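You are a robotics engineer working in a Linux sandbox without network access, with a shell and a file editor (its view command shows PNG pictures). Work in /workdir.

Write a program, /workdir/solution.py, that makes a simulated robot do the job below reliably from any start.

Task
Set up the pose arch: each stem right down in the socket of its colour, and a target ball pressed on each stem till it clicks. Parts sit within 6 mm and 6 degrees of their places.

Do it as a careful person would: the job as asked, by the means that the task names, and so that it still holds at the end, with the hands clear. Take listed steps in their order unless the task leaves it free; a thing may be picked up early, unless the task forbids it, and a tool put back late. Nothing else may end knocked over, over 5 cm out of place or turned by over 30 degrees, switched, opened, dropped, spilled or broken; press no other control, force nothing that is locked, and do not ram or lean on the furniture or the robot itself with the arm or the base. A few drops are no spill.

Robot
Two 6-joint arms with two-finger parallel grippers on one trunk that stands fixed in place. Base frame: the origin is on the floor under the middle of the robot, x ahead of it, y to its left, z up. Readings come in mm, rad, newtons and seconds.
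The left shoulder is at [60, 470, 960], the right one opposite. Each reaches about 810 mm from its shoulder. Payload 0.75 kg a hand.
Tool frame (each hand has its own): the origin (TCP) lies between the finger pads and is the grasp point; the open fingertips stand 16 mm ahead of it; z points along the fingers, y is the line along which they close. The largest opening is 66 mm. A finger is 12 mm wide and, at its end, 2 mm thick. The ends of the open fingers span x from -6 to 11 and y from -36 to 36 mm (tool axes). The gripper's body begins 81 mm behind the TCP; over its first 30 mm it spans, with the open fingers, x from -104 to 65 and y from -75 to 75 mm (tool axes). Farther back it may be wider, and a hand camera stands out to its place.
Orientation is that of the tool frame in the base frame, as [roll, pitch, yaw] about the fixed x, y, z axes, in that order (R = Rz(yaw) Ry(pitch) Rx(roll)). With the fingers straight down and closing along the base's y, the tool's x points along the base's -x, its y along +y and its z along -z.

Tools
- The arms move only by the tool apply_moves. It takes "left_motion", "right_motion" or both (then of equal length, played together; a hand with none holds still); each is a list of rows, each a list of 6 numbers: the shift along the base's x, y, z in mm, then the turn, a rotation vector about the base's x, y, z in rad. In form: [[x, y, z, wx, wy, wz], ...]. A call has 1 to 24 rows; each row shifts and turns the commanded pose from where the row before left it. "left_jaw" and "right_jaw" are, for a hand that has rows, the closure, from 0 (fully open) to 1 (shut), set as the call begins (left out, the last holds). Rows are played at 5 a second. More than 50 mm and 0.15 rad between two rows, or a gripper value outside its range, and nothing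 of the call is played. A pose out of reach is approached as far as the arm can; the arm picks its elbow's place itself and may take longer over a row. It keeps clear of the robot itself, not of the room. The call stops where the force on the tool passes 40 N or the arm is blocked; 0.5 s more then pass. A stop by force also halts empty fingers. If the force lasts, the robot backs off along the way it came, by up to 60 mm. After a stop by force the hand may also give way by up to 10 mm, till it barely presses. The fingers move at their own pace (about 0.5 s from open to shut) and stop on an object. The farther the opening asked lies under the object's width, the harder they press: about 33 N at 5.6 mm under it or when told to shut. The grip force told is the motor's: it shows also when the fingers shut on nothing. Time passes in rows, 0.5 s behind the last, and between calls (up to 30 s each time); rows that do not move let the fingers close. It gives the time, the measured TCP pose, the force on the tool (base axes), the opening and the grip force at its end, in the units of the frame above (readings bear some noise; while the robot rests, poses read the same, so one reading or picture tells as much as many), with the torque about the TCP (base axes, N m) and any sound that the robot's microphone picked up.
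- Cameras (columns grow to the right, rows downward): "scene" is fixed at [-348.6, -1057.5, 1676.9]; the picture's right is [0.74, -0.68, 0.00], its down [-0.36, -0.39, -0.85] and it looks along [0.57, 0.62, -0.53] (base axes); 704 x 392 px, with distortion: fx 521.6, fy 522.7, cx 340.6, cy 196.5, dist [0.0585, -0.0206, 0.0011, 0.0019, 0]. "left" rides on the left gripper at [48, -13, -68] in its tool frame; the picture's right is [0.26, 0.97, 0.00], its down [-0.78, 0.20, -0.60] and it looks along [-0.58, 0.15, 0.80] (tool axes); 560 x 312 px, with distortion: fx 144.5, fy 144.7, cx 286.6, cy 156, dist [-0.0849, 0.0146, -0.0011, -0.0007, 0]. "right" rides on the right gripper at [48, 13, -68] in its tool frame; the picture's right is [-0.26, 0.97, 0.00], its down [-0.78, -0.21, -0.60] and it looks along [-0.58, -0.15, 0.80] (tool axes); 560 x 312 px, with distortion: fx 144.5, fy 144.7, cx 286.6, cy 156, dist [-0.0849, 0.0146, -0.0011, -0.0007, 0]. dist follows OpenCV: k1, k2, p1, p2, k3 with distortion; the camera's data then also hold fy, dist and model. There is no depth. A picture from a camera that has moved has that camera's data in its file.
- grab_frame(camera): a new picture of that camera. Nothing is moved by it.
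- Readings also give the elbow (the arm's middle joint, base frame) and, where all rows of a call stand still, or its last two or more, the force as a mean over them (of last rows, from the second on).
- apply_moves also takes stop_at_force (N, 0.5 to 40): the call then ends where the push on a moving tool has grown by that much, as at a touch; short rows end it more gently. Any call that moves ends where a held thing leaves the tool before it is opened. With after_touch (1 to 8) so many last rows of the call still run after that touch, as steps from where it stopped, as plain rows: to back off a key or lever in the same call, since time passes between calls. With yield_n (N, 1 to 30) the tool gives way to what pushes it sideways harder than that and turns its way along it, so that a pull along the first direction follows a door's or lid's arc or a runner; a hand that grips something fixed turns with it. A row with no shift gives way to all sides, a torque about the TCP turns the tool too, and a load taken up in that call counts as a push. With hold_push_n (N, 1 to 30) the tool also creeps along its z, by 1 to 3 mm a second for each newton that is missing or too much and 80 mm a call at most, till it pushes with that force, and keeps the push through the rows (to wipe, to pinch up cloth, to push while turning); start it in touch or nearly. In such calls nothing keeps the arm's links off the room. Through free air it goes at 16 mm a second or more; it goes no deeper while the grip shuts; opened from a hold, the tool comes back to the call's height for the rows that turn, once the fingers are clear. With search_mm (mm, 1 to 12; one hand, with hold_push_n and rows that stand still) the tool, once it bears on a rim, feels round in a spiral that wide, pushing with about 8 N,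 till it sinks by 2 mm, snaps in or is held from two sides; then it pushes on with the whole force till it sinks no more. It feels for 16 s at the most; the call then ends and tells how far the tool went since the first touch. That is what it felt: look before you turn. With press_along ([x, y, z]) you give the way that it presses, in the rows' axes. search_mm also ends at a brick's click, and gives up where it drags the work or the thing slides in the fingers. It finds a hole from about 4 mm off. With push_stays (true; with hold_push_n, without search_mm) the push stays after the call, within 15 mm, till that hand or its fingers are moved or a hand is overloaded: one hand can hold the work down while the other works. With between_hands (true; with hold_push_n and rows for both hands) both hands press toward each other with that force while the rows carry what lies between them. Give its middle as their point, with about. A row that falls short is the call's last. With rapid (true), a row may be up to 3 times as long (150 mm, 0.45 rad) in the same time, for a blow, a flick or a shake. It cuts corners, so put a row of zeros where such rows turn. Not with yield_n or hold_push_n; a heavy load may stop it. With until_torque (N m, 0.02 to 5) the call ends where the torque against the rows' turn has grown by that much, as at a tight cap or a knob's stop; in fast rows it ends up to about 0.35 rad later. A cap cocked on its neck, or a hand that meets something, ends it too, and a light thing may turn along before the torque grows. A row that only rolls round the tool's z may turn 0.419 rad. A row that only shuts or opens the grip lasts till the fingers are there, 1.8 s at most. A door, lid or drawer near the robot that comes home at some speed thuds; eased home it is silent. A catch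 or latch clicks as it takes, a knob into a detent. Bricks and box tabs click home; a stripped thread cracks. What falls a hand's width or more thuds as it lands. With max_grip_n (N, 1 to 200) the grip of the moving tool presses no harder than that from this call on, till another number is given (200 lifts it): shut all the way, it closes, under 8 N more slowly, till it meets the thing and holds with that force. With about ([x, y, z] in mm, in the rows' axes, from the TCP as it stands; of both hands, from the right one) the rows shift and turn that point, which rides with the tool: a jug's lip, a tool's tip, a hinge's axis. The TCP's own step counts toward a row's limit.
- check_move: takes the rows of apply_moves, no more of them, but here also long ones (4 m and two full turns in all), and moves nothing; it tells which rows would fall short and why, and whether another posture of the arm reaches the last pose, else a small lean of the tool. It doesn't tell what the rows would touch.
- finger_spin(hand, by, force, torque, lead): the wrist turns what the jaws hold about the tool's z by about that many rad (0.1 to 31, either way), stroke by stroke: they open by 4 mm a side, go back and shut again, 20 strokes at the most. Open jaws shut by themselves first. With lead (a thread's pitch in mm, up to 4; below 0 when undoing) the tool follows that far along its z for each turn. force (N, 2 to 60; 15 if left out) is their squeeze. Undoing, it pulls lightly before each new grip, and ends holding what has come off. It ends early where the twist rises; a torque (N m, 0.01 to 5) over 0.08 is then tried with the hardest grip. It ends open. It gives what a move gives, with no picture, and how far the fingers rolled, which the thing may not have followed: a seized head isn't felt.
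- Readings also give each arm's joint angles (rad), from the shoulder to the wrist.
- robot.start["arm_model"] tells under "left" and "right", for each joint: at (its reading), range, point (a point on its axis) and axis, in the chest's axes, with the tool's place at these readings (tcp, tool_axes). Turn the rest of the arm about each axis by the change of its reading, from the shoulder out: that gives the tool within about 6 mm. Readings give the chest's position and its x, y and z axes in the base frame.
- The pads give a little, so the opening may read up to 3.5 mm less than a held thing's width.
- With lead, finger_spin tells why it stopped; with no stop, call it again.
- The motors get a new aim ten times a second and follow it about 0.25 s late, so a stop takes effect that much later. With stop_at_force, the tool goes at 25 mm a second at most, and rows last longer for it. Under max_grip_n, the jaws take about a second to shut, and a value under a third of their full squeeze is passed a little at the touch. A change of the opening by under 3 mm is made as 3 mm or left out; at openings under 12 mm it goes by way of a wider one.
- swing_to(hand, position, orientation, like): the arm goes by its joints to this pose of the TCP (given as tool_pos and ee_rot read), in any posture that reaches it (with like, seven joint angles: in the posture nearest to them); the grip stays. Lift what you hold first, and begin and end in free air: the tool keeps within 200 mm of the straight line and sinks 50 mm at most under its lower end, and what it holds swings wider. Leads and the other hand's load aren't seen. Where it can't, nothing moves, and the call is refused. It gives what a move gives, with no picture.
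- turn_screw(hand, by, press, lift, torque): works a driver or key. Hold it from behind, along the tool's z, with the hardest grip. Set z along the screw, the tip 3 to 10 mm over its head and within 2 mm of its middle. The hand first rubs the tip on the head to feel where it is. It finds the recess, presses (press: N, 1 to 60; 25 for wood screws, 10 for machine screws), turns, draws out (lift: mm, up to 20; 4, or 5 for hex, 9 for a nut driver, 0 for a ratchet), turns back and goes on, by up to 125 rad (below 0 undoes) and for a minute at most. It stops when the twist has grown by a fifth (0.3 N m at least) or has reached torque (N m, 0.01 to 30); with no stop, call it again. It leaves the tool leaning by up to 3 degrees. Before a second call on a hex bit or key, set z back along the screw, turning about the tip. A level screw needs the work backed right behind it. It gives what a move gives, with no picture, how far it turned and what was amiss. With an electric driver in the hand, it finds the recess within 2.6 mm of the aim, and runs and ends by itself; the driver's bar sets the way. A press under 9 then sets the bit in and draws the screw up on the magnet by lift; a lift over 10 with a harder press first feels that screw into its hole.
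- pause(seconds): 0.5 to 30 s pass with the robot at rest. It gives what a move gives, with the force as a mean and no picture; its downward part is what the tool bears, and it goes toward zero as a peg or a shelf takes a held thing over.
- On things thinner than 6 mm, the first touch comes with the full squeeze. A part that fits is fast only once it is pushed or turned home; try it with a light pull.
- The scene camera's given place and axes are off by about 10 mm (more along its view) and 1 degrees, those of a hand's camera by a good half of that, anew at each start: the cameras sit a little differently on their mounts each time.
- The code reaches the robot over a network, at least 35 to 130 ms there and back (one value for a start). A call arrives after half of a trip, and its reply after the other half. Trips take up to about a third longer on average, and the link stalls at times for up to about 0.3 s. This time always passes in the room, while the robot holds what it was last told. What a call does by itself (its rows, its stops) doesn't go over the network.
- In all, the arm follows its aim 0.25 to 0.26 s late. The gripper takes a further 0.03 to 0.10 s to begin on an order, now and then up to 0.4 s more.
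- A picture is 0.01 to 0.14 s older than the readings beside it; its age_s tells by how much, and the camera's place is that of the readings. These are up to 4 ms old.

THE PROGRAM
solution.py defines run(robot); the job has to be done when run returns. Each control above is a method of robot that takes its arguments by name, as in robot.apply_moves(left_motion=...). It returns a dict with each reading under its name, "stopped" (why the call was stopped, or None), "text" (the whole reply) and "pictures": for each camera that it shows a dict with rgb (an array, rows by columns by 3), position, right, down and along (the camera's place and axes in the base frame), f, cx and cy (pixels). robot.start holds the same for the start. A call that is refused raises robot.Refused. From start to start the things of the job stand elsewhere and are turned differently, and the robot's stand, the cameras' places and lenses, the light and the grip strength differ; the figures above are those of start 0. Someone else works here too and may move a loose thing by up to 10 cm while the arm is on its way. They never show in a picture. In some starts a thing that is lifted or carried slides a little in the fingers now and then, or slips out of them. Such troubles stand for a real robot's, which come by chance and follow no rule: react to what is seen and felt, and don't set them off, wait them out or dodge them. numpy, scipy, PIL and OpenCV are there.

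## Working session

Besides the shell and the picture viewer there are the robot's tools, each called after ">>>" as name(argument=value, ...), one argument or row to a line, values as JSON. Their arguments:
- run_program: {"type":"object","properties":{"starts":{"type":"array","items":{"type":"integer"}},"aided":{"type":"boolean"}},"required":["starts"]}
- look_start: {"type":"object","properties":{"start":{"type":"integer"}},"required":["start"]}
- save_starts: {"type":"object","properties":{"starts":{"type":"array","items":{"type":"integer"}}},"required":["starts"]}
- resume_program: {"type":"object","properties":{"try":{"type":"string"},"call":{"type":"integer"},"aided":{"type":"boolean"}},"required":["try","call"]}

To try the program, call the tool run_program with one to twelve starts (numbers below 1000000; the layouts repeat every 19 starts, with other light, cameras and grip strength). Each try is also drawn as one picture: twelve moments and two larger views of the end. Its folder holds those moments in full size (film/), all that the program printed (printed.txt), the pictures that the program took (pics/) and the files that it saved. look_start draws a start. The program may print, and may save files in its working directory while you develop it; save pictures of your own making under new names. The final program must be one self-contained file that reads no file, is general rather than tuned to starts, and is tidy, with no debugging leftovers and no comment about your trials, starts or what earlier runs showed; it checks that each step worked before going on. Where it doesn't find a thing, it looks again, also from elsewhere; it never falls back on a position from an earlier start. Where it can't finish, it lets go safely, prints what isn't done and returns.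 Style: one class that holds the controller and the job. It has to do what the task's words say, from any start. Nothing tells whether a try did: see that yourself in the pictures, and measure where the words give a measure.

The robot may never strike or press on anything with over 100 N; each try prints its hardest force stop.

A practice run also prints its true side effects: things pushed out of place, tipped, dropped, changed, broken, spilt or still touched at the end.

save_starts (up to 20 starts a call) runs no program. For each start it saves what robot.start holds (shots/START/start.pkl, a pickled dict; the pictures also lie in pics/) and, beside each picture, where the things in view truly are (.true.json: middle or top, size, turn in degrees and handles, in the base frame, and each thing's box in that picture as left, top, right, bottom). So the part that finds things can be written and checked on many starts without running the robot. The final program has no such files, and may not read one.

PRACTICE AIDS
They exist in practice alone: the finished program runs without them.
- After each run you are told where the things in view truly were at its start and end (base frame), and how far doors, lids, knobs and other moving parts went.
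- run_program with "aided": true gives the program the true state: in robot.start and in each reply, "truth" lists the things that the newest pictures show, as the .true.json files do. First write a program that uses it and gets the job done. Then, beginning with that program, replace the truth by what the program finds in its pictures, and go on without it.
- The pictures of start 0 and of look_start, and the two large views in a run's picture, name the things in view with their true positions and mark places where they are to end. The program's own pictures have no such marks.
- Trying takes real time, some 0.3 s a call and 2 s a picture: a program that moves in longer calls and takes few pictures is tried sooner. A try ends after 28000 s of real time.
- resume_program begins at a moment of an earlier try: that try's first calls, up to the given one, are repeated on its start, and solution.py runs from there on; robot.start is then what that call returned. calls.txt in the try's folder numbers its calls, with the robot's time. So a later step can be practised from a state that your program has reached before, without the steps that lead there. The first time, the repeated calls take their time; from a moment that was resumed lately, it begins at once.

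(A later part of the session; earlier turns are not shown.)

```bash
cd /workdir; cat src/c_arm.py
```

```text
# -------------------------------------------------------------------------------- the job

class PoseArchJob:
    """Drives both arms and sets up the arch."""

    BACK, RAISE = 45.0, 46.0  # how far a hand stands back from a part, and how far it lifts it

    def __init__(self, robot):
        self.robot, self.reading = robot, robot.start
        self.arms = {}
        for hand in SIDES:
            picture, camera = robot.start["pictures"][hand], np.eye(4)
            camera[:3, :3] = Rotation.from_matrix(np.c_[picture["right"], picture["down"], picture["along"]]).as_matrix()
            camera[:3, 3] = picture["position"]
            self.arms[hand] = Record(aim=self.read_pose(hand), offsets=np.zeros(6), bias=np.zeros((2, 6)),
                                     mount=inv(self.read_pose(hand)) @ camera, mount_step=np.zeros(6),
                                     cast=colour_cast([picture]), synced=False, load=None, grip=None)
        self.table = TABLE
        self.arch = Record(solids=arch_solids(), pose=None)
        self.rack = Record(solids=rack_solids(), pose=None)
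        self.platform = Record(solids=[solid(box((-400, 190), 1600, (0, 835)))], pose=np.eye(4))
        self.plate = Record(solids=[solid(np.vstack([PLATE_TOP, PLATE_TOP * (1, 1, 0)]), "plain")], pose=None)
        self.leaflet = Record(solids=[solid(np.vstack([box((-10, 210), 440, (0,)), box((130, 210), 440, (275,))]))], pose=None)
        self.stems = {colour: new_stem(colour) for colour in STEM_LENGTH}
        self.balls = []
        self.sightings = []
        self.crowned = set()  # the colours of the stems that have their ball
        self.snaps = self.balls_gone = 0
        self.last_seen = None

    # --- the state of the arms

    def read_pose(self, hand):
        pose = shift(*self.reading[hand + "_tool_pos"])
        pose[:3, :3] = Rotation.from_euler("xyz", self.reading[hand + "_ee_rot"]).as_matrix()
        return pose

    def joints(self, hand):
        signs = (-1, 1, 1, -1, 1, -1) if hand == "left" else 1
        return nearest_posture(hand, self.read_pose(hand), np.delete(self.reading[hand + "_joint angles"], 2) * signs)

    def links(self, hand, q):
        return links(hand, q + self.arms[hand].offsets)

    def postures(self, hand, poses):
        return postures(hand, poses) - self.arms[hand].offsets

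    def tool(self, hand):
        """Where the tool truly is."""
        return self.links(hand, self.joints(hand)).tool

    def width(self, hand):
        return self.reading[hand + "_width"]

    def carried(self, hand):
        """The pose of the hand's load."""
        return self.tool(hand) @ self.arms[hand].grip

    def obstacles(self, skip=()):
        things = [self.platform, self.arch, self.rack, self.plate, self.leaflet, *self.stems.values(), *self.balls]
        held = [arm.load for arm in self.arms.values()]
        return [t for t in things if t.pose is not None and not any(t is other for other in [*skip, *held])]

    def room(self, hand, q, width, load=None, skip=(), table=True):
        """The clearance of the arm, and of a load given as points in the tool's frame, in each posture."""
        arm = self.links(hand, q)
        points, needs = hand_points(width)
        if load is not None:
            points, needs = np.vstack([points, load]), np.r_[needs, np.zeros(len(load))]
        behind = carry(arm.tool, [0, 0, -130] * np.ones((1, 3)))[:, 0]
        limbs = np.r_[np.linspace(arm.points[:, 2], arm.points[:, 3], 8), np.linspace(arm.points[:, 3], behind, 3)]
        points = np.concatenate([carry(arm.tool, points), limbs.swapaxes(0, 1)], 1)
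        free = points[..., 2].ravel() - self.table + (0 if table else 10)
        for thing in self.obstacles(skip):
            local = carry(inv(thing.pose), points.reshape(-1, 3))
            for body in thing.solids:
                free = np.minimum(free, distances(local, body, 80))
        return (free.reshape(len(q), -1) - np.r_[needs, np.full(len(limbs), 50)]).min(1)

    # --- moving

    def order(self, side, aim, control, **arguments):
        """Calls a control that takes the commanded pose of this side's hand to the aim."""
        arm = self.arms[side]
        try:
            self.reading = control(**arguments)
        except self.robot.Refused as refusal:
            raise Setback("the %s arm refused: %s" % (side, refusal))
        self.snaps += any(line.startswith("heard") and ("snap" in line or "click" in line)
                          for line in self.reading["text"].splitlines())
        arm.aim = aim
        if self.reading["stopped"]:
            arm.aim, arm.synced = self.read_pose(side), False
            raise Setback("the %s arm %s" % (side, self.reading["stopped"]))

    def play(self, hand, aims, **options):
        """Sends commanded poses, one a row."""
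        arm = self.arms[hand]
        for first in range(0, len(aims), 24):
            poses = np.concatenate([[arm.aim], aims[first:first + 24]])
            rows = np.c_[np.diff(poses[:, :3, 3], axis=0), to_step(poses[1:] @ inv(poses[:-1]))[:, 3:]]
            self.order(hand, poses[-1], self.robot.apply_moves, **{hand + "_motion": rows.tolist()}, **options)

    def lead(self, hand, q, ways):
        """How far the command has to be ahead of joints that go these ways (1, -1, or 0 to stay)."""
        load, (back, forth) = weight(hand, q), self.arms[hand].bias
        return (ways * (JOINT_PLAY + JOINT_PLAY_LOADED * np.abs(load) + (forth - back) / 2)
                - JOINT_SAG * load + (forth + back) / 2)

    def follow(self, hand, path, force=None):
        """Takes the joints through these postures, one a row, making up for their sag and friction.

        With a force (a vector, N) the command also leads by what it takes to push so at the pads.
        """
        start, path = self.joints(hand), np.array([*path, path[-1]])
        ways, way, last = [], np.zeros(6), start
        for q in path:
            moves = np.abs(q - last) * JOINT_LEVER > 0.2
            way, last = np.where(moves, np.sign(q - last), way), np.where(moves, q, last)
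            ways.append(way)
        command = path + self.lead(hand, path, np.array(ways))
        if force is not None:
            arm = self.links(hand, path)
            levers = np.cross(arm.axes, carry(arm.tool, [[PAD_X, 0, 9]]) - arm.points) / 1000
            command += levers @ force / JOINT_STIFFNESS
        self.play(hand, self.in_rows(hand, links(hand, command).tool))
        q = self.joints(hand)
        if force is None and self.arms[hand].synced and np.abs(q - path[-1]).max() < 0.04:
            for row, direction in enumerate((-1, 1)):
                moved = (way == direction) & ((q - start) * direction > 0.002)
                self.arms[hand].bias[row] += moved * (path[-1] - q) * (0.5, 0.5, 0.3, 0.2, 0.2, 0.2)

    def in_rows(self, hand, aims):
        """The same aims, with more in between wherever one row would be too long."""
        rows = [self.arms[hand].aim]
        for aim in aims:
            last = rows[-1]
            step = to_step(inv(last) @ aim)
            count = int(max(norm(step[:3]) / 49, norm(step[3:]) / 0.148)) + 1
            rows += [last @ from_step(step * k / count) for k in range(1, count)] + [aim]
        return np.array(rows[1:])

    def between(self, hand, start, end, mm=35.0):
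        """Postures from start to end by the joints, slow at both ends."""
        tools = self.links(hand, np.linspace(start, end, 9)).tool
        steps = to_step(inv(tools[:-1]) @ tools[1:])
        count = 8 * max(norm(steps[:, :3], axis=1).max() / mm, norm(steps[:, 3:], axis=1).max() / 0.12)
        pace = np.ones(int(max(count, np.abs(end - start).max() / 0.16)) + 2)
        pace[[0, -1]] = 0.4
        return start + np.outer(np.cumsum(pace) / pace.sum(), end - start)

    def route(self, hand, goal):
        """The postures of a way to the goal that keeps clear of everything known."""
        arm, start = self.arms[hand], self.joints(hand)
        load = None if arm.load is None else carry(arm.grip, arm.load.hull)
        shoulder = np.array([0, 1, 0, 0, 0, 0])
        detours = [[start - up * shoulder] * (up > 0) + [goal - down * shoulder] * (down > 0)
                   for up, down in sorted(product((0, 0.15, 0.3, 0.55), repeat=2), key=sum)]
        detours += [[start - 0.3 * shoulder, self.home(hand), goal - 0.3 * shoulder]]
        best = (0, None)
        for detour in detours:
            stops = [start, *detour, goal]
            path = np.vstack([start] + [self.between(hand, a, b, 15) for a, b in zip(stops, stops[1:])])
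            room = self.room(hand, path, self.width(hand), load)
            gone = np.r_[0, np.cumsum(np.abs(np.diff(path, axis=0)) @ JOINT_LEVER)]
            wanted = np.minimum(22, np.minimum(room[0] + 0.1 * gone, room[-1] + 0.1 * (gone[-1] - gone)) - 2)
            margin = 12 + (room - wanted).min()
            if margin >= 12:
                return stops[1:]
            if margin > best[0] and room.min() >= min(room[0], room[-1], 6) - 1:
                best = margin, stops[1:]
        if best[1] is None:
            raise Setback("the %s arm has no clear way" % hand)
        return best[1]

    def swing(self, hand, q):
        """Goes by the joints, which alone can take the wrist through its straight position."""
        pose = links(hand, q + self.lead(hand, q[None], 0)[0]).tool
        signs = (-1, 1, 1, -1, 1, -1) if hand == "left" else 1
        self.order(hand, pose, self.robot.swing_to, hand=hand, position=pose[:3, 3].tolist(),
                   orientation=Rotation.from_matrix(pose[:3, :3]).as_euler("xyz").tolist(),
                   like=np.insert(q * signs, 2, 0).tolist())
        self.arms[hand].synced = True

    def travel(self, hand, goal):
        """Moves to a posture through free air, after getting the other arm out of the way."""
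        other = "left" if hand == "right" else "right"
        if np.abs(self.joints(other) - self.home(other)).max() > 0.15:
            self.go(other, self.home(other))
        self.go(hand, goal)

    def go(self, hand, goal):
        stops = [self.joints(hand), *self.route(hand, goal)]
        path = np.vstack([self.between(hand, a, b) for a, b in zip(stops, stops[1:])])
        straight = np.abs(path[:, 4]) < 0.18
        for stretch in np.split(np.arange(len(path)), np.flatnonzero(np.diff(straight)) + 1):
            if straight[stretch[0]]:
                for row in [*stretch[3::4], min(stretch[-1] + 1, len(path) - 1)]:
                    self.swing(hand, path[row])
            else:
                self.follow(hand, path[stretch])
        if not self.arms[hand].synced or np.abs(self.joints(hand) - goal).max() > 0.15:
            self.swing(hand, goal)

    def home(self, hand):
        return postures(hand, shift(340, 520 * SIDES[hand], 1040) @ DOWN)[0]

    def line(self, hand, pose, mm=12.0):
        """The postures on a straight line from here to a true pose of the tool."""
        here, q, path = self.tool(hand), self.joints(hand), []
        step = to_step(inv(here) @ pose)
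        count = int(max(norm(step[:3]) / mm, norm(step[3:]) / 0.08)) + 1
        for k in range(1, count + 1):
            both = self.postures(hand, here @ from_step(step * k / count))
            nearer = both[np.argmin(np.abs(both - q).sum(1))]
            if ease(nearer) < -0.12 or np.abs(nearer - q).max() > 0.6:
                raise Setback("the %s arm can't follow the line" % hand)
            q = nearer
            path.append(q)
        return path

    def move(self, hand, pose, within=None, mm=12.0):
        """Moves the tool in a straight line; with within (mm), corrects it till it is that close."""
        self.follow(hand, self.line(hand, pose, mm))
        for attempt in range(8 if within else 0):
            error = to_step(inv(self.tool(hand)) @ pose)
            if norm(error[:3]) + 30 * norm(error[3:]) < within * (1 + 0.15 * attempt):
                break
            self.follow(hand, self.line(hand, pose))

    def bring(self, hand, pose, **how):
        """Moves the load in a straight line to a pose."""
        self.move(hand, pose @ inv(self.arms[hand].grip), **how)

    def jaws(self, hand, width):
        """Opens or shuts the fingers with the arm at rest."""
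        q = self.joints(hand)[None]
        rest = links(hand, q + self.lead(hand, q, 0)).tool
        self.play(hand, self.in_rows(hand, np.repeat(rest, 4, 0)), **{hand + "_jaw": 1 - width / WIDEST})

    # --- looking

    def look(self, hand):
        picture = self.robot.grab_frame(camera=hand)["pictures"][hand]
        view = develop(picture, self.tool(hand) @ self.mount(hand), self.arms[hand].cast)
        view.hand, view.joints, view.width, view.picture = hand, self.joints(hand), self.width(hand), picture
        view.unmasked = mask_out(view, [Record(solids=finger_solids(view.width), pose=self.tool(hand))])
        return view

    def mount(self, hand):
        return from_step(self.arms[hand].mount_step) @ self.arms[hand].mount

    def blockers(self, view, skip=()):
        """All that may hide something from this camera."""
        arm, tool = self.arms[view.hand], view.pose @ inv(self.mount(view.hand))
        things = [Record(solids=finger_solids(view.width), pose=tool)]
        if arm.load is not None and not any(arm.load is thing for thing in skip):
            things.append(placed(arm.load, tool @ arm.grip))
        return things + self.obstacles(skip)

    def sights(self, views, *skip):
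        return [(view, self.blockers(view, skip)) for view in views]

    def viewpoint(self, hand, point, distance, toward=(0, 0, -1), spin=None):
        """A clear posture whose camera has the point above the fingertips, looking about this way."""
        arm = self.arms[hand]
        ahead = self.mount(hand)[:3, 3] + distance * unit(np.array([-0.12, 0, 1]))
        turns = np.array([turn("z", heading) @ turn("y", -tilt) @ turn("z", roll - heading) @ DOWN
                          for heading in range(0, 360, 20) for tilt in (0, 15, 30, 45, 60, 75) for roll in range(0, 360, 30)])
        tools = shift(*point) @ turns @ shift(*-ahead)
        q = self.postures(hand, tools)
        merit = (np.minimum(ease(q), 0.2) - np.radians(angle(tools[:, :3, 2], np.array(toward, float)))[:, None]
                 - 0.15 * np.abs(q - self.joints(hand)).sum(2))
        if spin is not None:
            merit -= np.radians(angle(tools[:, :3, 0], np.array(spin, float)))[:, None]
        q = q[ease(q) > 0][np.argsort(-merit[ease(q) > 0])]
        load = None if arm.load is None else carry(arm.grip, arm.load.hull)
        for first in range(0, min(len(q), 300), 20):
            clear = self.room(hand, q[first:first + 20], self.width(hand), load) > 22
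            if clear.any():
                return q[first + np.argmax(clear)]
        return None

    # --- calibration

    def calibrate_mount(self, hand, views):
        """Finds how the camera sits on the hand, from the outline of the open fingers."""
        arm = self.arms[hand]
        images = [view.picture["rgb"] / np.percentile(view.picture["rgb"], 80) for view in views]
        arm.cast = colour_cast([view.picture for view in views])
        view = develop({**views[0].picture, "rgb": 75 * (np.max(images, 0) + np.mean(images, 0))}, arm.mount, arm.cast)
        fingers, tips, fits = Record(solids=finger_solids(views[0].width), pose=np.eye(4)), shift(z=5), []
        for depth in (0, -12, 12):
            start = search([(view, [])], placed(fingers, shift(-0.5 * depth, 0, depth)), tips, spread(6, 0.3))
            fits.append(fit([(view, [])], placed(fingers, shift(*start[:3, 3])), tips, spread(5, 0.25)))
        best = max(fits, key=lambda found: found.share)
        if best.share < 0.7:
            raise Setback("the %s fingers aren't plain to see" % hand)
        arm.mount = inv(best.pose) @ arm.mount

    def dressed(self, fixture):
        """A fixture together with the stems that are taken to stand in it."""
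        if fixture is not self.rack:
            return fixture
        extra = [solid(carry(rack_cup(colour), body.corners), body.look)
                 for colour, stem in self.stems.items() if stem.state == "racked" for body in stem.solids]
        return Record(solids=fixture.solids + extra, pose=fixture.pose)

    def sight(self, view, fixture, doubt, starts=None):
        """Fits a fixture to a picture and keeps the result for the calibration."""
        model = self.dressed(fixture)
        racked = [stem for stem in self.stems.values() if stem.state == "racked"] * (fixture is self.rack)
        fits = [match(self.sights([view], fixture, *racked), placed(model, pose), view.pose, doubt)
                for pose in ([fixture.pose] if starts is None else starts)]
        best = max(fits, key=lambda found: found.share, default=None)
        if best is None or best.share < 0.5 or best.count < 50:
            return None
        covariance = inv(best.information + np.diag(spread(30, 10) ** -2.0)) + np.diag(spread(0.7, 0.2) ** 2)
        self.sightings.append(Record(hand=view.hand, joints=view.joints, fixture=fixture, seen=inv(view.pose) @ best.pose,
                                     weights=np.linalg.cholesky(inv(covariance)).T))
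        if fixture.pose is None:
            fixture.pose = best.pose
        return best

    def adjust(self):
        """Finds the joint offsets, camera mounts and fixture poses that explain all sightings best."""
        fixtures = [fixture for fixture in (self.arch, self.rack, self.plate) if fixture.pose is not None]
        doubt = np.r_[np.tile(np.r_[np.radians([1, 1, 1, 3, 3, 3]), spread(0.3, 0.4)], 2), 5]

        def unpack(x):
            for k, arm in enumerate(self.arms.values()):
                arm.offsets, arm.mount_step = x[12 * k:12 * k + 6], x[12 * k + 6:12 * k + 12]
            self.table = TABLE + x[24]
            for fixture, (px, py, yaw) in zip(fixtures, x[25:].reshape(-1, 3)):
                fixture.pose = shift(px, py, self.table) @ turn("z", yaw)

        def errors(x):
            unpack(x)
            parts = [x[:25] / doubt]
            for hand in SIDES:
                these = [s for s in self.sightings if s.hand == hand]
                if these:
                    cameras = self.links(hand, np.array([s.joints for s in these])).tool @ self.mount(hand)
                    steps = to_step(inv(cameras) @ [s.fixture.pose for s in these] @ inv([s.seen for s in these]))
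                    parts.append((np.array([s.weights for s in these]) @ steps[..., None]).ravel())
            return np.concatenate(parts)

        start = np.concatenate([*(np.r_[arm.offsets, arm.mount_step] for arm in self.arms.values()), [self.table - TABLE],
                                *([*f.pose[:2, 3], np.degrees(to_step(f.pose)[5])] for f in fixtures)])
        scale = np.r_[doubt, np.ones(3 * len(fixtures))]
        unpack(least_squares(errors, start, loss="soft_l1", f_scale=2, x_scale=scale, max_nfev=20).x)
        for colour, stem in self.stems.items():
            if stem.state == "racked" and self.rack.pose is not None:
                stem.pose = self.rack.pose @ rack_cup(colour)

    def refresh(self, view):
        """Develops an earlier picture again, with the calibration as it now is."""
        pose = self.links(view.hand, view.joints).tool @ self.mount(view.hand)
        vars(view).update(vars(develop(view.picture, pose, self.arms[view.hand].cast)))
        return view

    def find_leaflet(self, views):
        poses = np.array([self.arch.pose @ shift(x, y) @ turn("z", yaw) for x in range(70, 240, 10)
                          for y in range(-200, 201, 15) for yaw in range(-28, 29, 4)])
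        self.leaflet.pose, merit = best_placement(views, poses, LEAFLET_FACE, lambda view: view.colours["pale"])
        print("leaflet", to_step(inv(self.arch.pose) @ self.leaflet.pose) * S6, merit)  # DBG

    def find_plate(self, view):
        poses = np.array([self.arch.pose @ shift(x, y) @ turn("z", yaw) for x in range(-200, -79, 5)
                          for y in range(-360, -199, 5) for yaw in (-8, -4, 0, 4, 8)])
        pose, merit = best_placement([view], poses, PLATE_TOP, lambda view: -view.grey)
        found = self.sight(view, self.plate, spread(4, 1.5), [pose]) if merit > 0.22 else None
        print("plate", to_step(inv(self.arch.pose) @ pose) * S6, merit, found and (found.count, found.share, to_step(inv(self.arch.pose) @ found.pose) * S6))  # DBG

    def survey(self):
        """Finds what stands on the table, and calibrates both arms on the things that are screwed down."""
        for hand in SIDES:
            self.go(hand, self.home(hand))
        views = []
        for hand, side in SIDES.items():
            for x, y, z, tilt, yaw in ((330, 330, 1020, 15, 15), (360, 170, 1030, 25, -25), (360, 20, 1020, 15, -55)):
                self.travel(hand, postures(hand, shift(x, side * y, z) @ turn("z", side * yaw) @ turn("y", -tilt) @ DOWN)[0])
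                views.append(self.look(hand))
            self.calibrate_mount(hand, views[-3:])
            for view, fixture in product(views[-3:], (self.arch, self.rack)):
                self.sight(self.refresh(view), fixture, spread(8, 2.5), fixture_candidates(view, self.dressed(fixture)))
            if self.arch.pose is None or self.rack.pose is None:
                raise Setback("the arch or the rack is not to be seen")
            self.adjust()
            if self.leaflet.pose is None:
                self.find_leaflet([self.refresh(view) for view in views])
            for toward, spin in (((1, -side, -1.2), (0, 0, -1)), ((1, 0.3 * side, -1), (0, 0, -1)), ((0.3, -side, -1.5), (-1, 0, 0))):
                posture = self.viewpoint(hand, carry(self.arch.pose, [0, 50 * side, 60]), 230, toward, spin)
                if posture is not None:
                    self.travel(hand, posture)
                    views.append(self.look(hand))
                    for fixture in (self.arch, self.rack):
                        self.sight(views[-1], fixture, spread(4, 1.5))
                    self.adjust()
        self.find_leaflet([self.refresh(view) for view in views])
        self.last_seen = carry(self.arch.pose, [-100, -250, 0])
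        for view in self.sweep(self.last_seen, 6):
            self.find_plate(view)
            self.adjust()
            self.notice_balls(self.refresh(view))
```

```bash
cd /workdir; cat src/e_work.py src/e_plan.py
```

```text
    # --- handling parts

    def check_grip(self, views):
        """Sees how the load lies between the pads; it can have slid and turned only in their plane."""
        arm, view = self.arms[views[-1].hand], views[-1]
        part, tool = arm.load, view.pose @ inv(self.mount(view.hand))
        if abs(view.width - part.thickness) > 3:
            raise Setback("the %s is no longer between the pads" % part.name)
        sights = [(Record(**{**vars(each), "pose": view.pose}), [Record(solids=finger_solids(view.width), pose=tool)]) for each in views]
        held, pads, wide = placed(part, tool @ arm.grip), tool @ shift(PAD_X, 0, 8), spread((6, 0.4, 6), (0.5, 12, 0.5))
        stayed = fit(sights, held, pads, spread(0.15, 0.3), (3, 2))
        start = tool @ slid_ball(view, tool, arm.grip) if part.colour is None else search(sights, held, pads, wide)
        slid = fit(sights, placed(part, start), pads, wide / 3, (3, 2, 2))
        found = slid if stayed.share < 0.65 and slid.count > 1.2 * stayed.count + 5 else stayed
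        print("  grip %.2f" % stayed.share, (to_step(inv(pads) @ stayed.pose @ inv(held.pose) @ pads) * S6), "| %.2f" % slid.share, (to_step(inv(pads) @ nearest_spin(part, slid.pose, held.pose) @ inv(held.pose) @ pads) * S6), "SLID" * (found is slid))  # DBG
        arm.grip = nearest_spin(part, inv(tool) @ found.pose, arm.grip)

    def take(self, part, hand, grip, stops):
        """Picks a part up, after a last look at it."""
        print("take", part.name, hand, to_step(grip) * S6, stops[0], self.calls)  # DBG
        self.jaws(hand, part.opening)
        self.travel(hand, stops[1])
        view, planned = self.look(hand), self.links(hand, stops[0]).tool
        pose = self.locate(view, part)
        if pose is None:
            self.lose(part)
        else:
            part.pose = pose
        if self.notice_balls(view) or pose is None:
            raise Setback("things near the %s aren't where they were" % part.name)
        tool = nearest_spin(part, pose, planned @ grip) @ inv(grip)
        change = to_step(inv(planned) @ tool)
        print("  change", change * S6)  # DBG
        if norm(change[:3]) > 7 or norm(change[3:]) > 0.15:
            raise Setback("the %s lies otherwise than planned for" % part.name)
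        self.move(hand, tool @ shift(z=-14))
        self.move(hand, tool, within=1.2)
        grip = inv(self.tool(hand)) @ tool @ grip
        self.jaws(hand, 0)
        print("  width", self.width(hand), self.reading[hand + "_grip_force"])  # DBG
        if abs(self.width(hand) - part.thickness) > 2:
            self.jaws(hand, part.opening)
            self.move(hand, tool @ shift(z=-self.BACK))
            self.lose(part)
            raise Setback("the grip on the %s failed" % part.name)
        up, arm = way_out(part), self.arms[hand]
        arm.load, arm.grip, part.state = part, centred(part, grip), "held"
        self.move(hand, shift(*up * self.RAISE) @ tool)
        self.check_grip([self.look(hand)])

    def release(self, hand, state):
        """Lets the load go and draws the hand back."""
        arm, tool = self.arms[hand], self.tool(hand)
        part, arm.load = arm.load, None
        part.pose, part.state = tool @ arm.grip, state
        self.jaws(hand, part.opening)
        self.move(hand, tool @ shift(z=-self.BACK))

    def lay_down(self, hand, goal):
        """Lays the load on the table, where a hand can best take it again to fit it."""
        arm = self.arms[hand]
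        part = arm.load
        poses, onward = self.spots(part, goal)
        for drop in (0.5, 2, 4, 8):
            laying = self.options(hand, part, shift(z=drop) @ poses, arm.grip[None], UP, part.opening)
            merit = np.minimum(laying.merit.max((1, 2)), np.maximum(onward, 0.001))
            for k in np.argsort(-merit - 0.1 * onward)[:10]:
                stops = self.first_clear(laying, k, 0) if merit[k] > 0 else None
                if stops is not None:
                    print("lay", part.name, hand, drop, to_step(inv(self.arch.pose) @ poses[k] @ inv(part.lying)) * S6, merit[k], onward[k], self.calls)  # DBG
                    pose = self.links(hand, stops[0]).tool @ arm.grip
                    self.travel(hand, stops[3])
                    view = self.look(hand)
                    self.check_grip([view])
                    if self.notice_balls(view) or angle(self.carried(hand)[:3, 2], pose[:3, 2]) > 8:
                        raise Setback("the %s can't be laid down as planned" % part.name)
                    self.bring(hand, shift(z=12) @ pose)
                    self.bring(hand, pose, within=1.2, mm=3)
                    self.release(hand, "loose" if part.colour else "glimpsed")
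                    return
        raise Setback("there is no place to lay the %s down" % part.name)

    def push(self, hand, seat, goal):
        """Feeds the load along the seat's axis, harder where it sticks after entering. Tells where it ends."""
        place, snaps = (inv(seat) @ self.carried(hand))[:3, 3], self.snaps
        step, force = place[2] - goal.depth + 5, 2
        for _ in range(20):
            path = self.line(hand, seat @ shift(z=place[2] - step) @ inv(self.arms[hand].grip), 2)
            self.follow(hand, path, -force * seat[:3, 2])
            before, place = place, (inv(seat) @ self.carried(hand))[:3, 3]
            print("   push", force, place, (seat[:3, 2] @ self.reading[hand + "_contact_force"]).round(1))  # DBG
            entered, stuck = place[2] < goal.depth - 4, before[2] - place[2] < 1
            if self.snaps > snaps or place[2] > goal.depth - 1 or stuck and force >= (goal.force if entered else 6):
                break
            step, force = np.clip(place[2], 3, 12 if entered else 4), force + 4 * stuck
        return place

    def feel_in(self, hand, seat, goal, home):
        """Touches down wherever the hole is likeliest, till the load slips in and home() holds after the push."""
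        spots = lattice(np.arange(-8, 8.1, 0.25), np.arange(-8, 8.1, 0.25), 0)[:, :, 0]
        # A camera tells least along its line of sight.
        sight = unit(carry(inv(seat) @ self.tool(hand), self.mount(hand)[:3, 3]) * (1, 1, 0))
        along, across = spots @ sight, spots @ np.cross(sight, UP)
        chance = sum(share / (long * wide) * np.exp(-0.5 * ((along / long) ** 2 + (across / wide) ** 2))
                     for share, long, wide in ((0.8, 1.2, 0.55), (0.2, 3.0, 1.2)))
        for _ in range(14):
            aim = seat @ shift(*spots.reshape(-1, 3)[np.argmax(gaussian_filter(chance, 3))])
            self.bring(hand, aim @ shift(z=goal.depth + 3.5), within=0.8)
            try:
                place = self.push(hand, aim, goal)
            except Setback as setback:
                print(setback)
                place = (inv(aim) @ self.carried(hand))[:3, 3]
            if home(place[2]):
                print("  HOME", _, carry(inv(seat) @ aim, place), carry(inv(seat) @ aim, place) @ sight, self.calls)  # DBG
                return True
            self.bring(hand, aim @ shift(*place[:2], goal.depth + 4), mm=5)
            if place[2] < goal.depth - 4 or abs(self.width(hand) - self.arms[hand].load.thickness) > 3:
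                break
            chance *= 1 - 0.9 / (1 + np.exp((norm(spots - carry(inv(seat) @ aim, place * (1, 1, 0)), axis=2) - goal.play) / 0.2))
        self.bring(hand, seat @ shift(z=goal.depth + 15))
        return False

    def insert(self, hand, goal):
        """Puts the held stem right down into its socket, and sees that it is there."""
        stem, view = self.arms[hand].load, self.look(hand)
        self.check_grip([view])
        found = self.sight(view, self.arch, spread(2.5, 0.8))
        print("  arch", found and (found.count, found.share.round(2), to_step(inv(self.arch.pose) @ found.pose) * S6))  # DBG
        seat = goal.pose if found is None else found.pose @ inv(self.arch.pose) @ goal.pose
        seat = nearest_spin(stem, seat, self.carried(hand))
        self.bring(hand, seat @ shift(z=goal.depth + 12))
        if not self.feel_in(hand, seat, goal, lambda height: height < goal.depth / 2):
            return False
        self.release(hand, "loose")
        found = match(self.sights([self.look(hand)], stem), placed(stem, seat), seat, spread((0.5, 0.5, 6), 1))
        print("  seated", found.met, found.seen, to_step(inv(seat) @ found.pose) * S6)  # DBG
        pose = nearest_spin(stem, goal.pose, seat) @ inv(seat) @ found.pose
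        self.adjust()
        self.settle(stem, pose)
        if found.share < 0.4:
            self.lose(stem)
        return True

    def press(self, hand, goal):
        """Presses the held ball onto its stem till it clicks."""
        ball, stem, views = self.arms[hand].load, self.stems[goal.colour], [self.look(hand)]
        self.check_grip(views)
        nominal = placed(stem, nearest_spin(stem, self.socket(goal.colour).pose, stem.pose))
        top = nominal.pose @ shift(z=STEM_LENGTH[stem.colour])
        for offset in ((0, 25, 20), (0, -25, 20), (0, 0, 8), None):
            found = match(self.sights(views, stem), nominal, top, spread((2.5, 2.5, 2), (1, 1, 2)))
            print("  stem", found.met, found.seen, to_step(inv(top) @ found.pose @ inv(nominal.pose) @ top) * S6)  # DBG
            if found.share < 0.3:
                raise Setback("the %s isn't plain to see" % stem.name)
            stem.pose = found.pose
            seat = nearest_spin(ball, self.pin(goal.colour).pose, self.carried(hand))
            if offset:
                sideways = offset[1] * self.tool(hand)[:3, 1]
                with suppress(Setback):
                    self.bring(hand, shift(*sideways) @ seat @ shift(z=goal.depth + offset[2]))
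                    views.append(self.look(hand))
        self.check_grip(views[-2:])
        seat, snaps = nearest_spin(ball, seat, self.carried(hand)), self.snaps
        if not self.feel_in(hand, seat, goal, lambda height: self.snaps > snaps):
            return False
        self.crowned.add(goal.colour)
        self.release(hand, "fitted")
        return True

    # --- the order of work

    def fetch(self, goal, parts):
        """Takes one of these parts: one that can be fitted at once if there is any."""
        parts = sorted(parts, key=lambda part: norm(part.pose[:3, 3] - goal.pose[:3, 3]))
        for planner, part in product((self.plan_fitting, self.plan_relay), parts):
            plan = planner(part, goal)
            if plan is not None:
                return self.take(part, *plan)
        raise Setback("no hand can take a part for the %s place" % goal.colour)

    def loaded_hand(self):
        """The hand that holds a part, if any; a part that has slipped out is noted as lost."""
        for hand, arm in self.arms.items():
            if arm.load is not None:
                if abs(self.width(hand) - arm.load.thickness) < 3:
                    return hand
                part, arm.load = arm.load, None
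                part.pose = self.carried(hand)
                self.lose(part)
        return None

    def install(self, find_goal, find_parts, fit_load, done):
        """Fetches and fits one part, trying again after a setback. A hand that ends up loaded puts its part down."""
        awkward = False
        for _ in range(14):
            try:
                hand = self.loaded_hand()
                if hand is None and done():
                    return
                if hand is None:
                    awkward = False
                    parts = find_parts()
                    if not done():
                        self.fetch(find_goal(), parts)
                    continue
                arm, goal = self.arms[hand], find_goal()
                stops = self.first_clear(self.fitting(hand, arm.load, arm.grip[None], goal), 0, 0)
                if stops is None or awkward or not in_view(arm.load, arm.grip):
                    self.lay_down(hand, goal)
                else:
                    self.travel(hand, stops[3])
                    awkward = not fit_load(hand, goal)
            except Setback as setback:
                print(setback)

    def seat_stem(self, colour):
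        stem = self.stems[colour]

        def parts():
            if stem.state == "lost":
                self.find_stem(stem)
            return [stem]

        self.install(lambda: self.socket(colour), parts, self.insert, lambda: stem.state == "seated")

    def crown_stem(self, colour):
        def parts():
            self.find_balls()
            return [ball for ball in self.balls if ball.state == "loose"]

        self.install(lambda: self.pin(colour), parts, self.press, lambda: colour in self.crowned)

    def run(self):
        self.survey()
        self.report()  # DBG
        for colour in ("green", "yellow", "red", "purple", "blue"):
            self.seat_stem(colour)
        for colour in ("green", "blue", "yellow", "purple", "red"):
            if self.stems[colour].state == "seated":
                self.crown_stem(colour)
        for hand in SIDES:
            self.go(hand, self.home(hand))
        print([(s.colour, s.state) for s in self.stems.values()], self.crowned, self.calls)  # DBG

    # --- planning

    def options(self, hand, part, poses, grips, up, width):
        """The ways to hold a part at these poses, indexed by pose, grip, and spin and wrist.

        Each has four postures (at the part, drawn back, raised, raised and drawn back) and a merit.
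        """
        tools = poses[:, None, None] @ part.spins @ inv(grips)[:, None]
        raised, back = shift(*up * self.RAISE) @ tools, shift(z=-self.BACK)
        q = self.postures(hand, np.stack([tools, tools @ back, raised, raised @ back], -3)).swapaxes(-2, -3)
        merit = np.minimum(ease(q).min(-1), 0.3) - 0.05 * (q[..., 0, 4] < 0)
        points, needs = hand_points(width)
        outer = ConvexHull(points).vertices
        low = (tools[..., 2, :3] @ points[outer].T - needs[outer]).min(-1) + tools[..., 2, 3] - self.table
        merit[~(np.ptp(q, axis=-2).max(-1) < 0.9) | (low < 0.5)[..., None]] = -1
        shape = (len(poses), len(grips), -1)
        return Record(hand=hand, part=part, width=width, q=q.reshape(shape + (4, 6)), merit=merit.reshape(shape))

    def first_clear(self, options, pose, grip):
        """The postures of the best of the options for one pose and grip that touch nothing."""
        q, merit = options.q[pose, grip], options.merit[pose, grip]
        rank = merit - 0.01 * np.nan_to_num(np.abs(q[:, 0] - self.joints(options.hand)).sum(1))
        best = (-np.inf, None)
        for k in [k for k in np.argsort(-rank) if merit[k] > 0][:10]:
            if rank[k] < best[0]:
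                break
            room = self.room(options.hand, q[k], options.width, skip=[options.part], table=False).min()
            if room > 0 and rank[k] - 0.015 * max(14 - room, 0) > best[0]:
                best = rank[k] - 0.015 * max(14 - room, 0), q[k]
        return best[1]

    def fitting(self, hand, part, grips, goal):
        return self.options(hand, part, goal.pose[None], grips, goal.pose[:3, 2], part.opening)

    def spots(self, part, goal):
        """Poses for laying a part on the free table, and how well it could be fitted from each."""
        poses = np.array([self.arch.pose @ shift(x, y) @ turn("z", yaw) @ part.lying
                          for x in (-215, -175, -135) for y in range(-105, 141, 35) for yaw in range(0, 360, 30)])
        points = carry(poses, part.hull).reshape(-1, 3)
        free = np.min([distances(carry(inv(thing.pose), points), body, 80)
                       for thing in self.obstacles([part]) for body in thing.solids], 0).reshape(len(poses), -1).min(1)
        poses, free = poses[free > 18], free[free > 18]
        onward = np.full(len(poses), -1.0)
        for hand in SIDES:
            good = part.grips[part.quality > 0]
            fitting = self.fitting(hand, part, good, goal)
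            works = [k for k in range(len(good)) if self.first_clear(fitting, 0, k) is not None]
            if works:
                taking = self.options(hand, part, poses, good[works], UP, part.opening)
                onward = np.maximum(onward, np.minimum(taking.merit.max(2), fitting.merit.max(2)[:, works]).max(1))
        return poses, np.minimum(onward, 0.005 * free)

    def plan_fitting(self, part, goal):
        """A hand, a grip and the postures to take a part so that it can be fitted at once; or None."""
        grips, choices = part.grips[part.quality > 0], []
        for hand in SIDES:
            taking = self.options(hand, part, part.pose[None], grips, way_out(part), part.opening)
            fitting = self.fitting(hand, part, grips, goal)
            merit = np.minimum(taking.merit[0].max(1), fitting.merit[0].max(1))
            choices += [(merit[k] + part.quality[k], k, taking, fitting) for k in np.flatnonzero(merit > 0.04)]
        for _, k, taking, fitting in sorted(choices, key=lambda choice: -choice[0]):
            stops = self.first_clear(taking, 0, k)
            if stops is not None and self.first_clear(fitting, 0, k) is not None:
                return taking.hand, grips[k], stops
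        return None

    def plan_relay(self, part, goal):
        """A hand, a grip and the postures to take a part and lay it where it can be taken better; or None."""
        poses, onward = self.spots(part, goal)
        best, choices = np.argsort(-onward)[:90], []
        for hand in SIDES:
            taking = self.options(hand, part, part.pose[None], part.grips, way_out(part), part.opening)
            for k in np.flatnonzero(taking.merit[0].max(1) > 0):
                laying = self.options(hand, part, poses[best], part.grips[k:k + 1], UP, part.opening)
                merit = min(taking.merit[0, k].max(), np.minimum(laying.merit.max((1, 2)), onward[best]).max())
                choices.append((max(merit, 0) + 0.5 * part.quality[k] - (merit <= 0), k, taking))
        for _, k, taking in sorted(choices, key=lambda choice: -choice[0]):
            stops = self.first_clear(taking, 0, k)
            if stops is not None:
                return taking.hand, part.grips[k], stops
        return None

    def socket(self, colour):
        """Where a stem is to be, how deep it goes in, how exactly it has to enter and how hard it is pushed."""
        return Record(colour=colour, pose=self.arch.pose @ socket_mouth(colour) @ shift(z=-SOCKET_DEPTH),
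                      depth=SOCKET_DEPTH, play=1.3, force=8)

    def pin(self, colour):
        """The same for the ball on this stem."""
        return Record(colour=colour, pose=self.stems[colour].pose @ shift(z=STEM_LENGTH[colour] - PIN_LENGTH + COLLAR_END),
                      depth=PIN_LENGTH, play=1.0, force=28)
```

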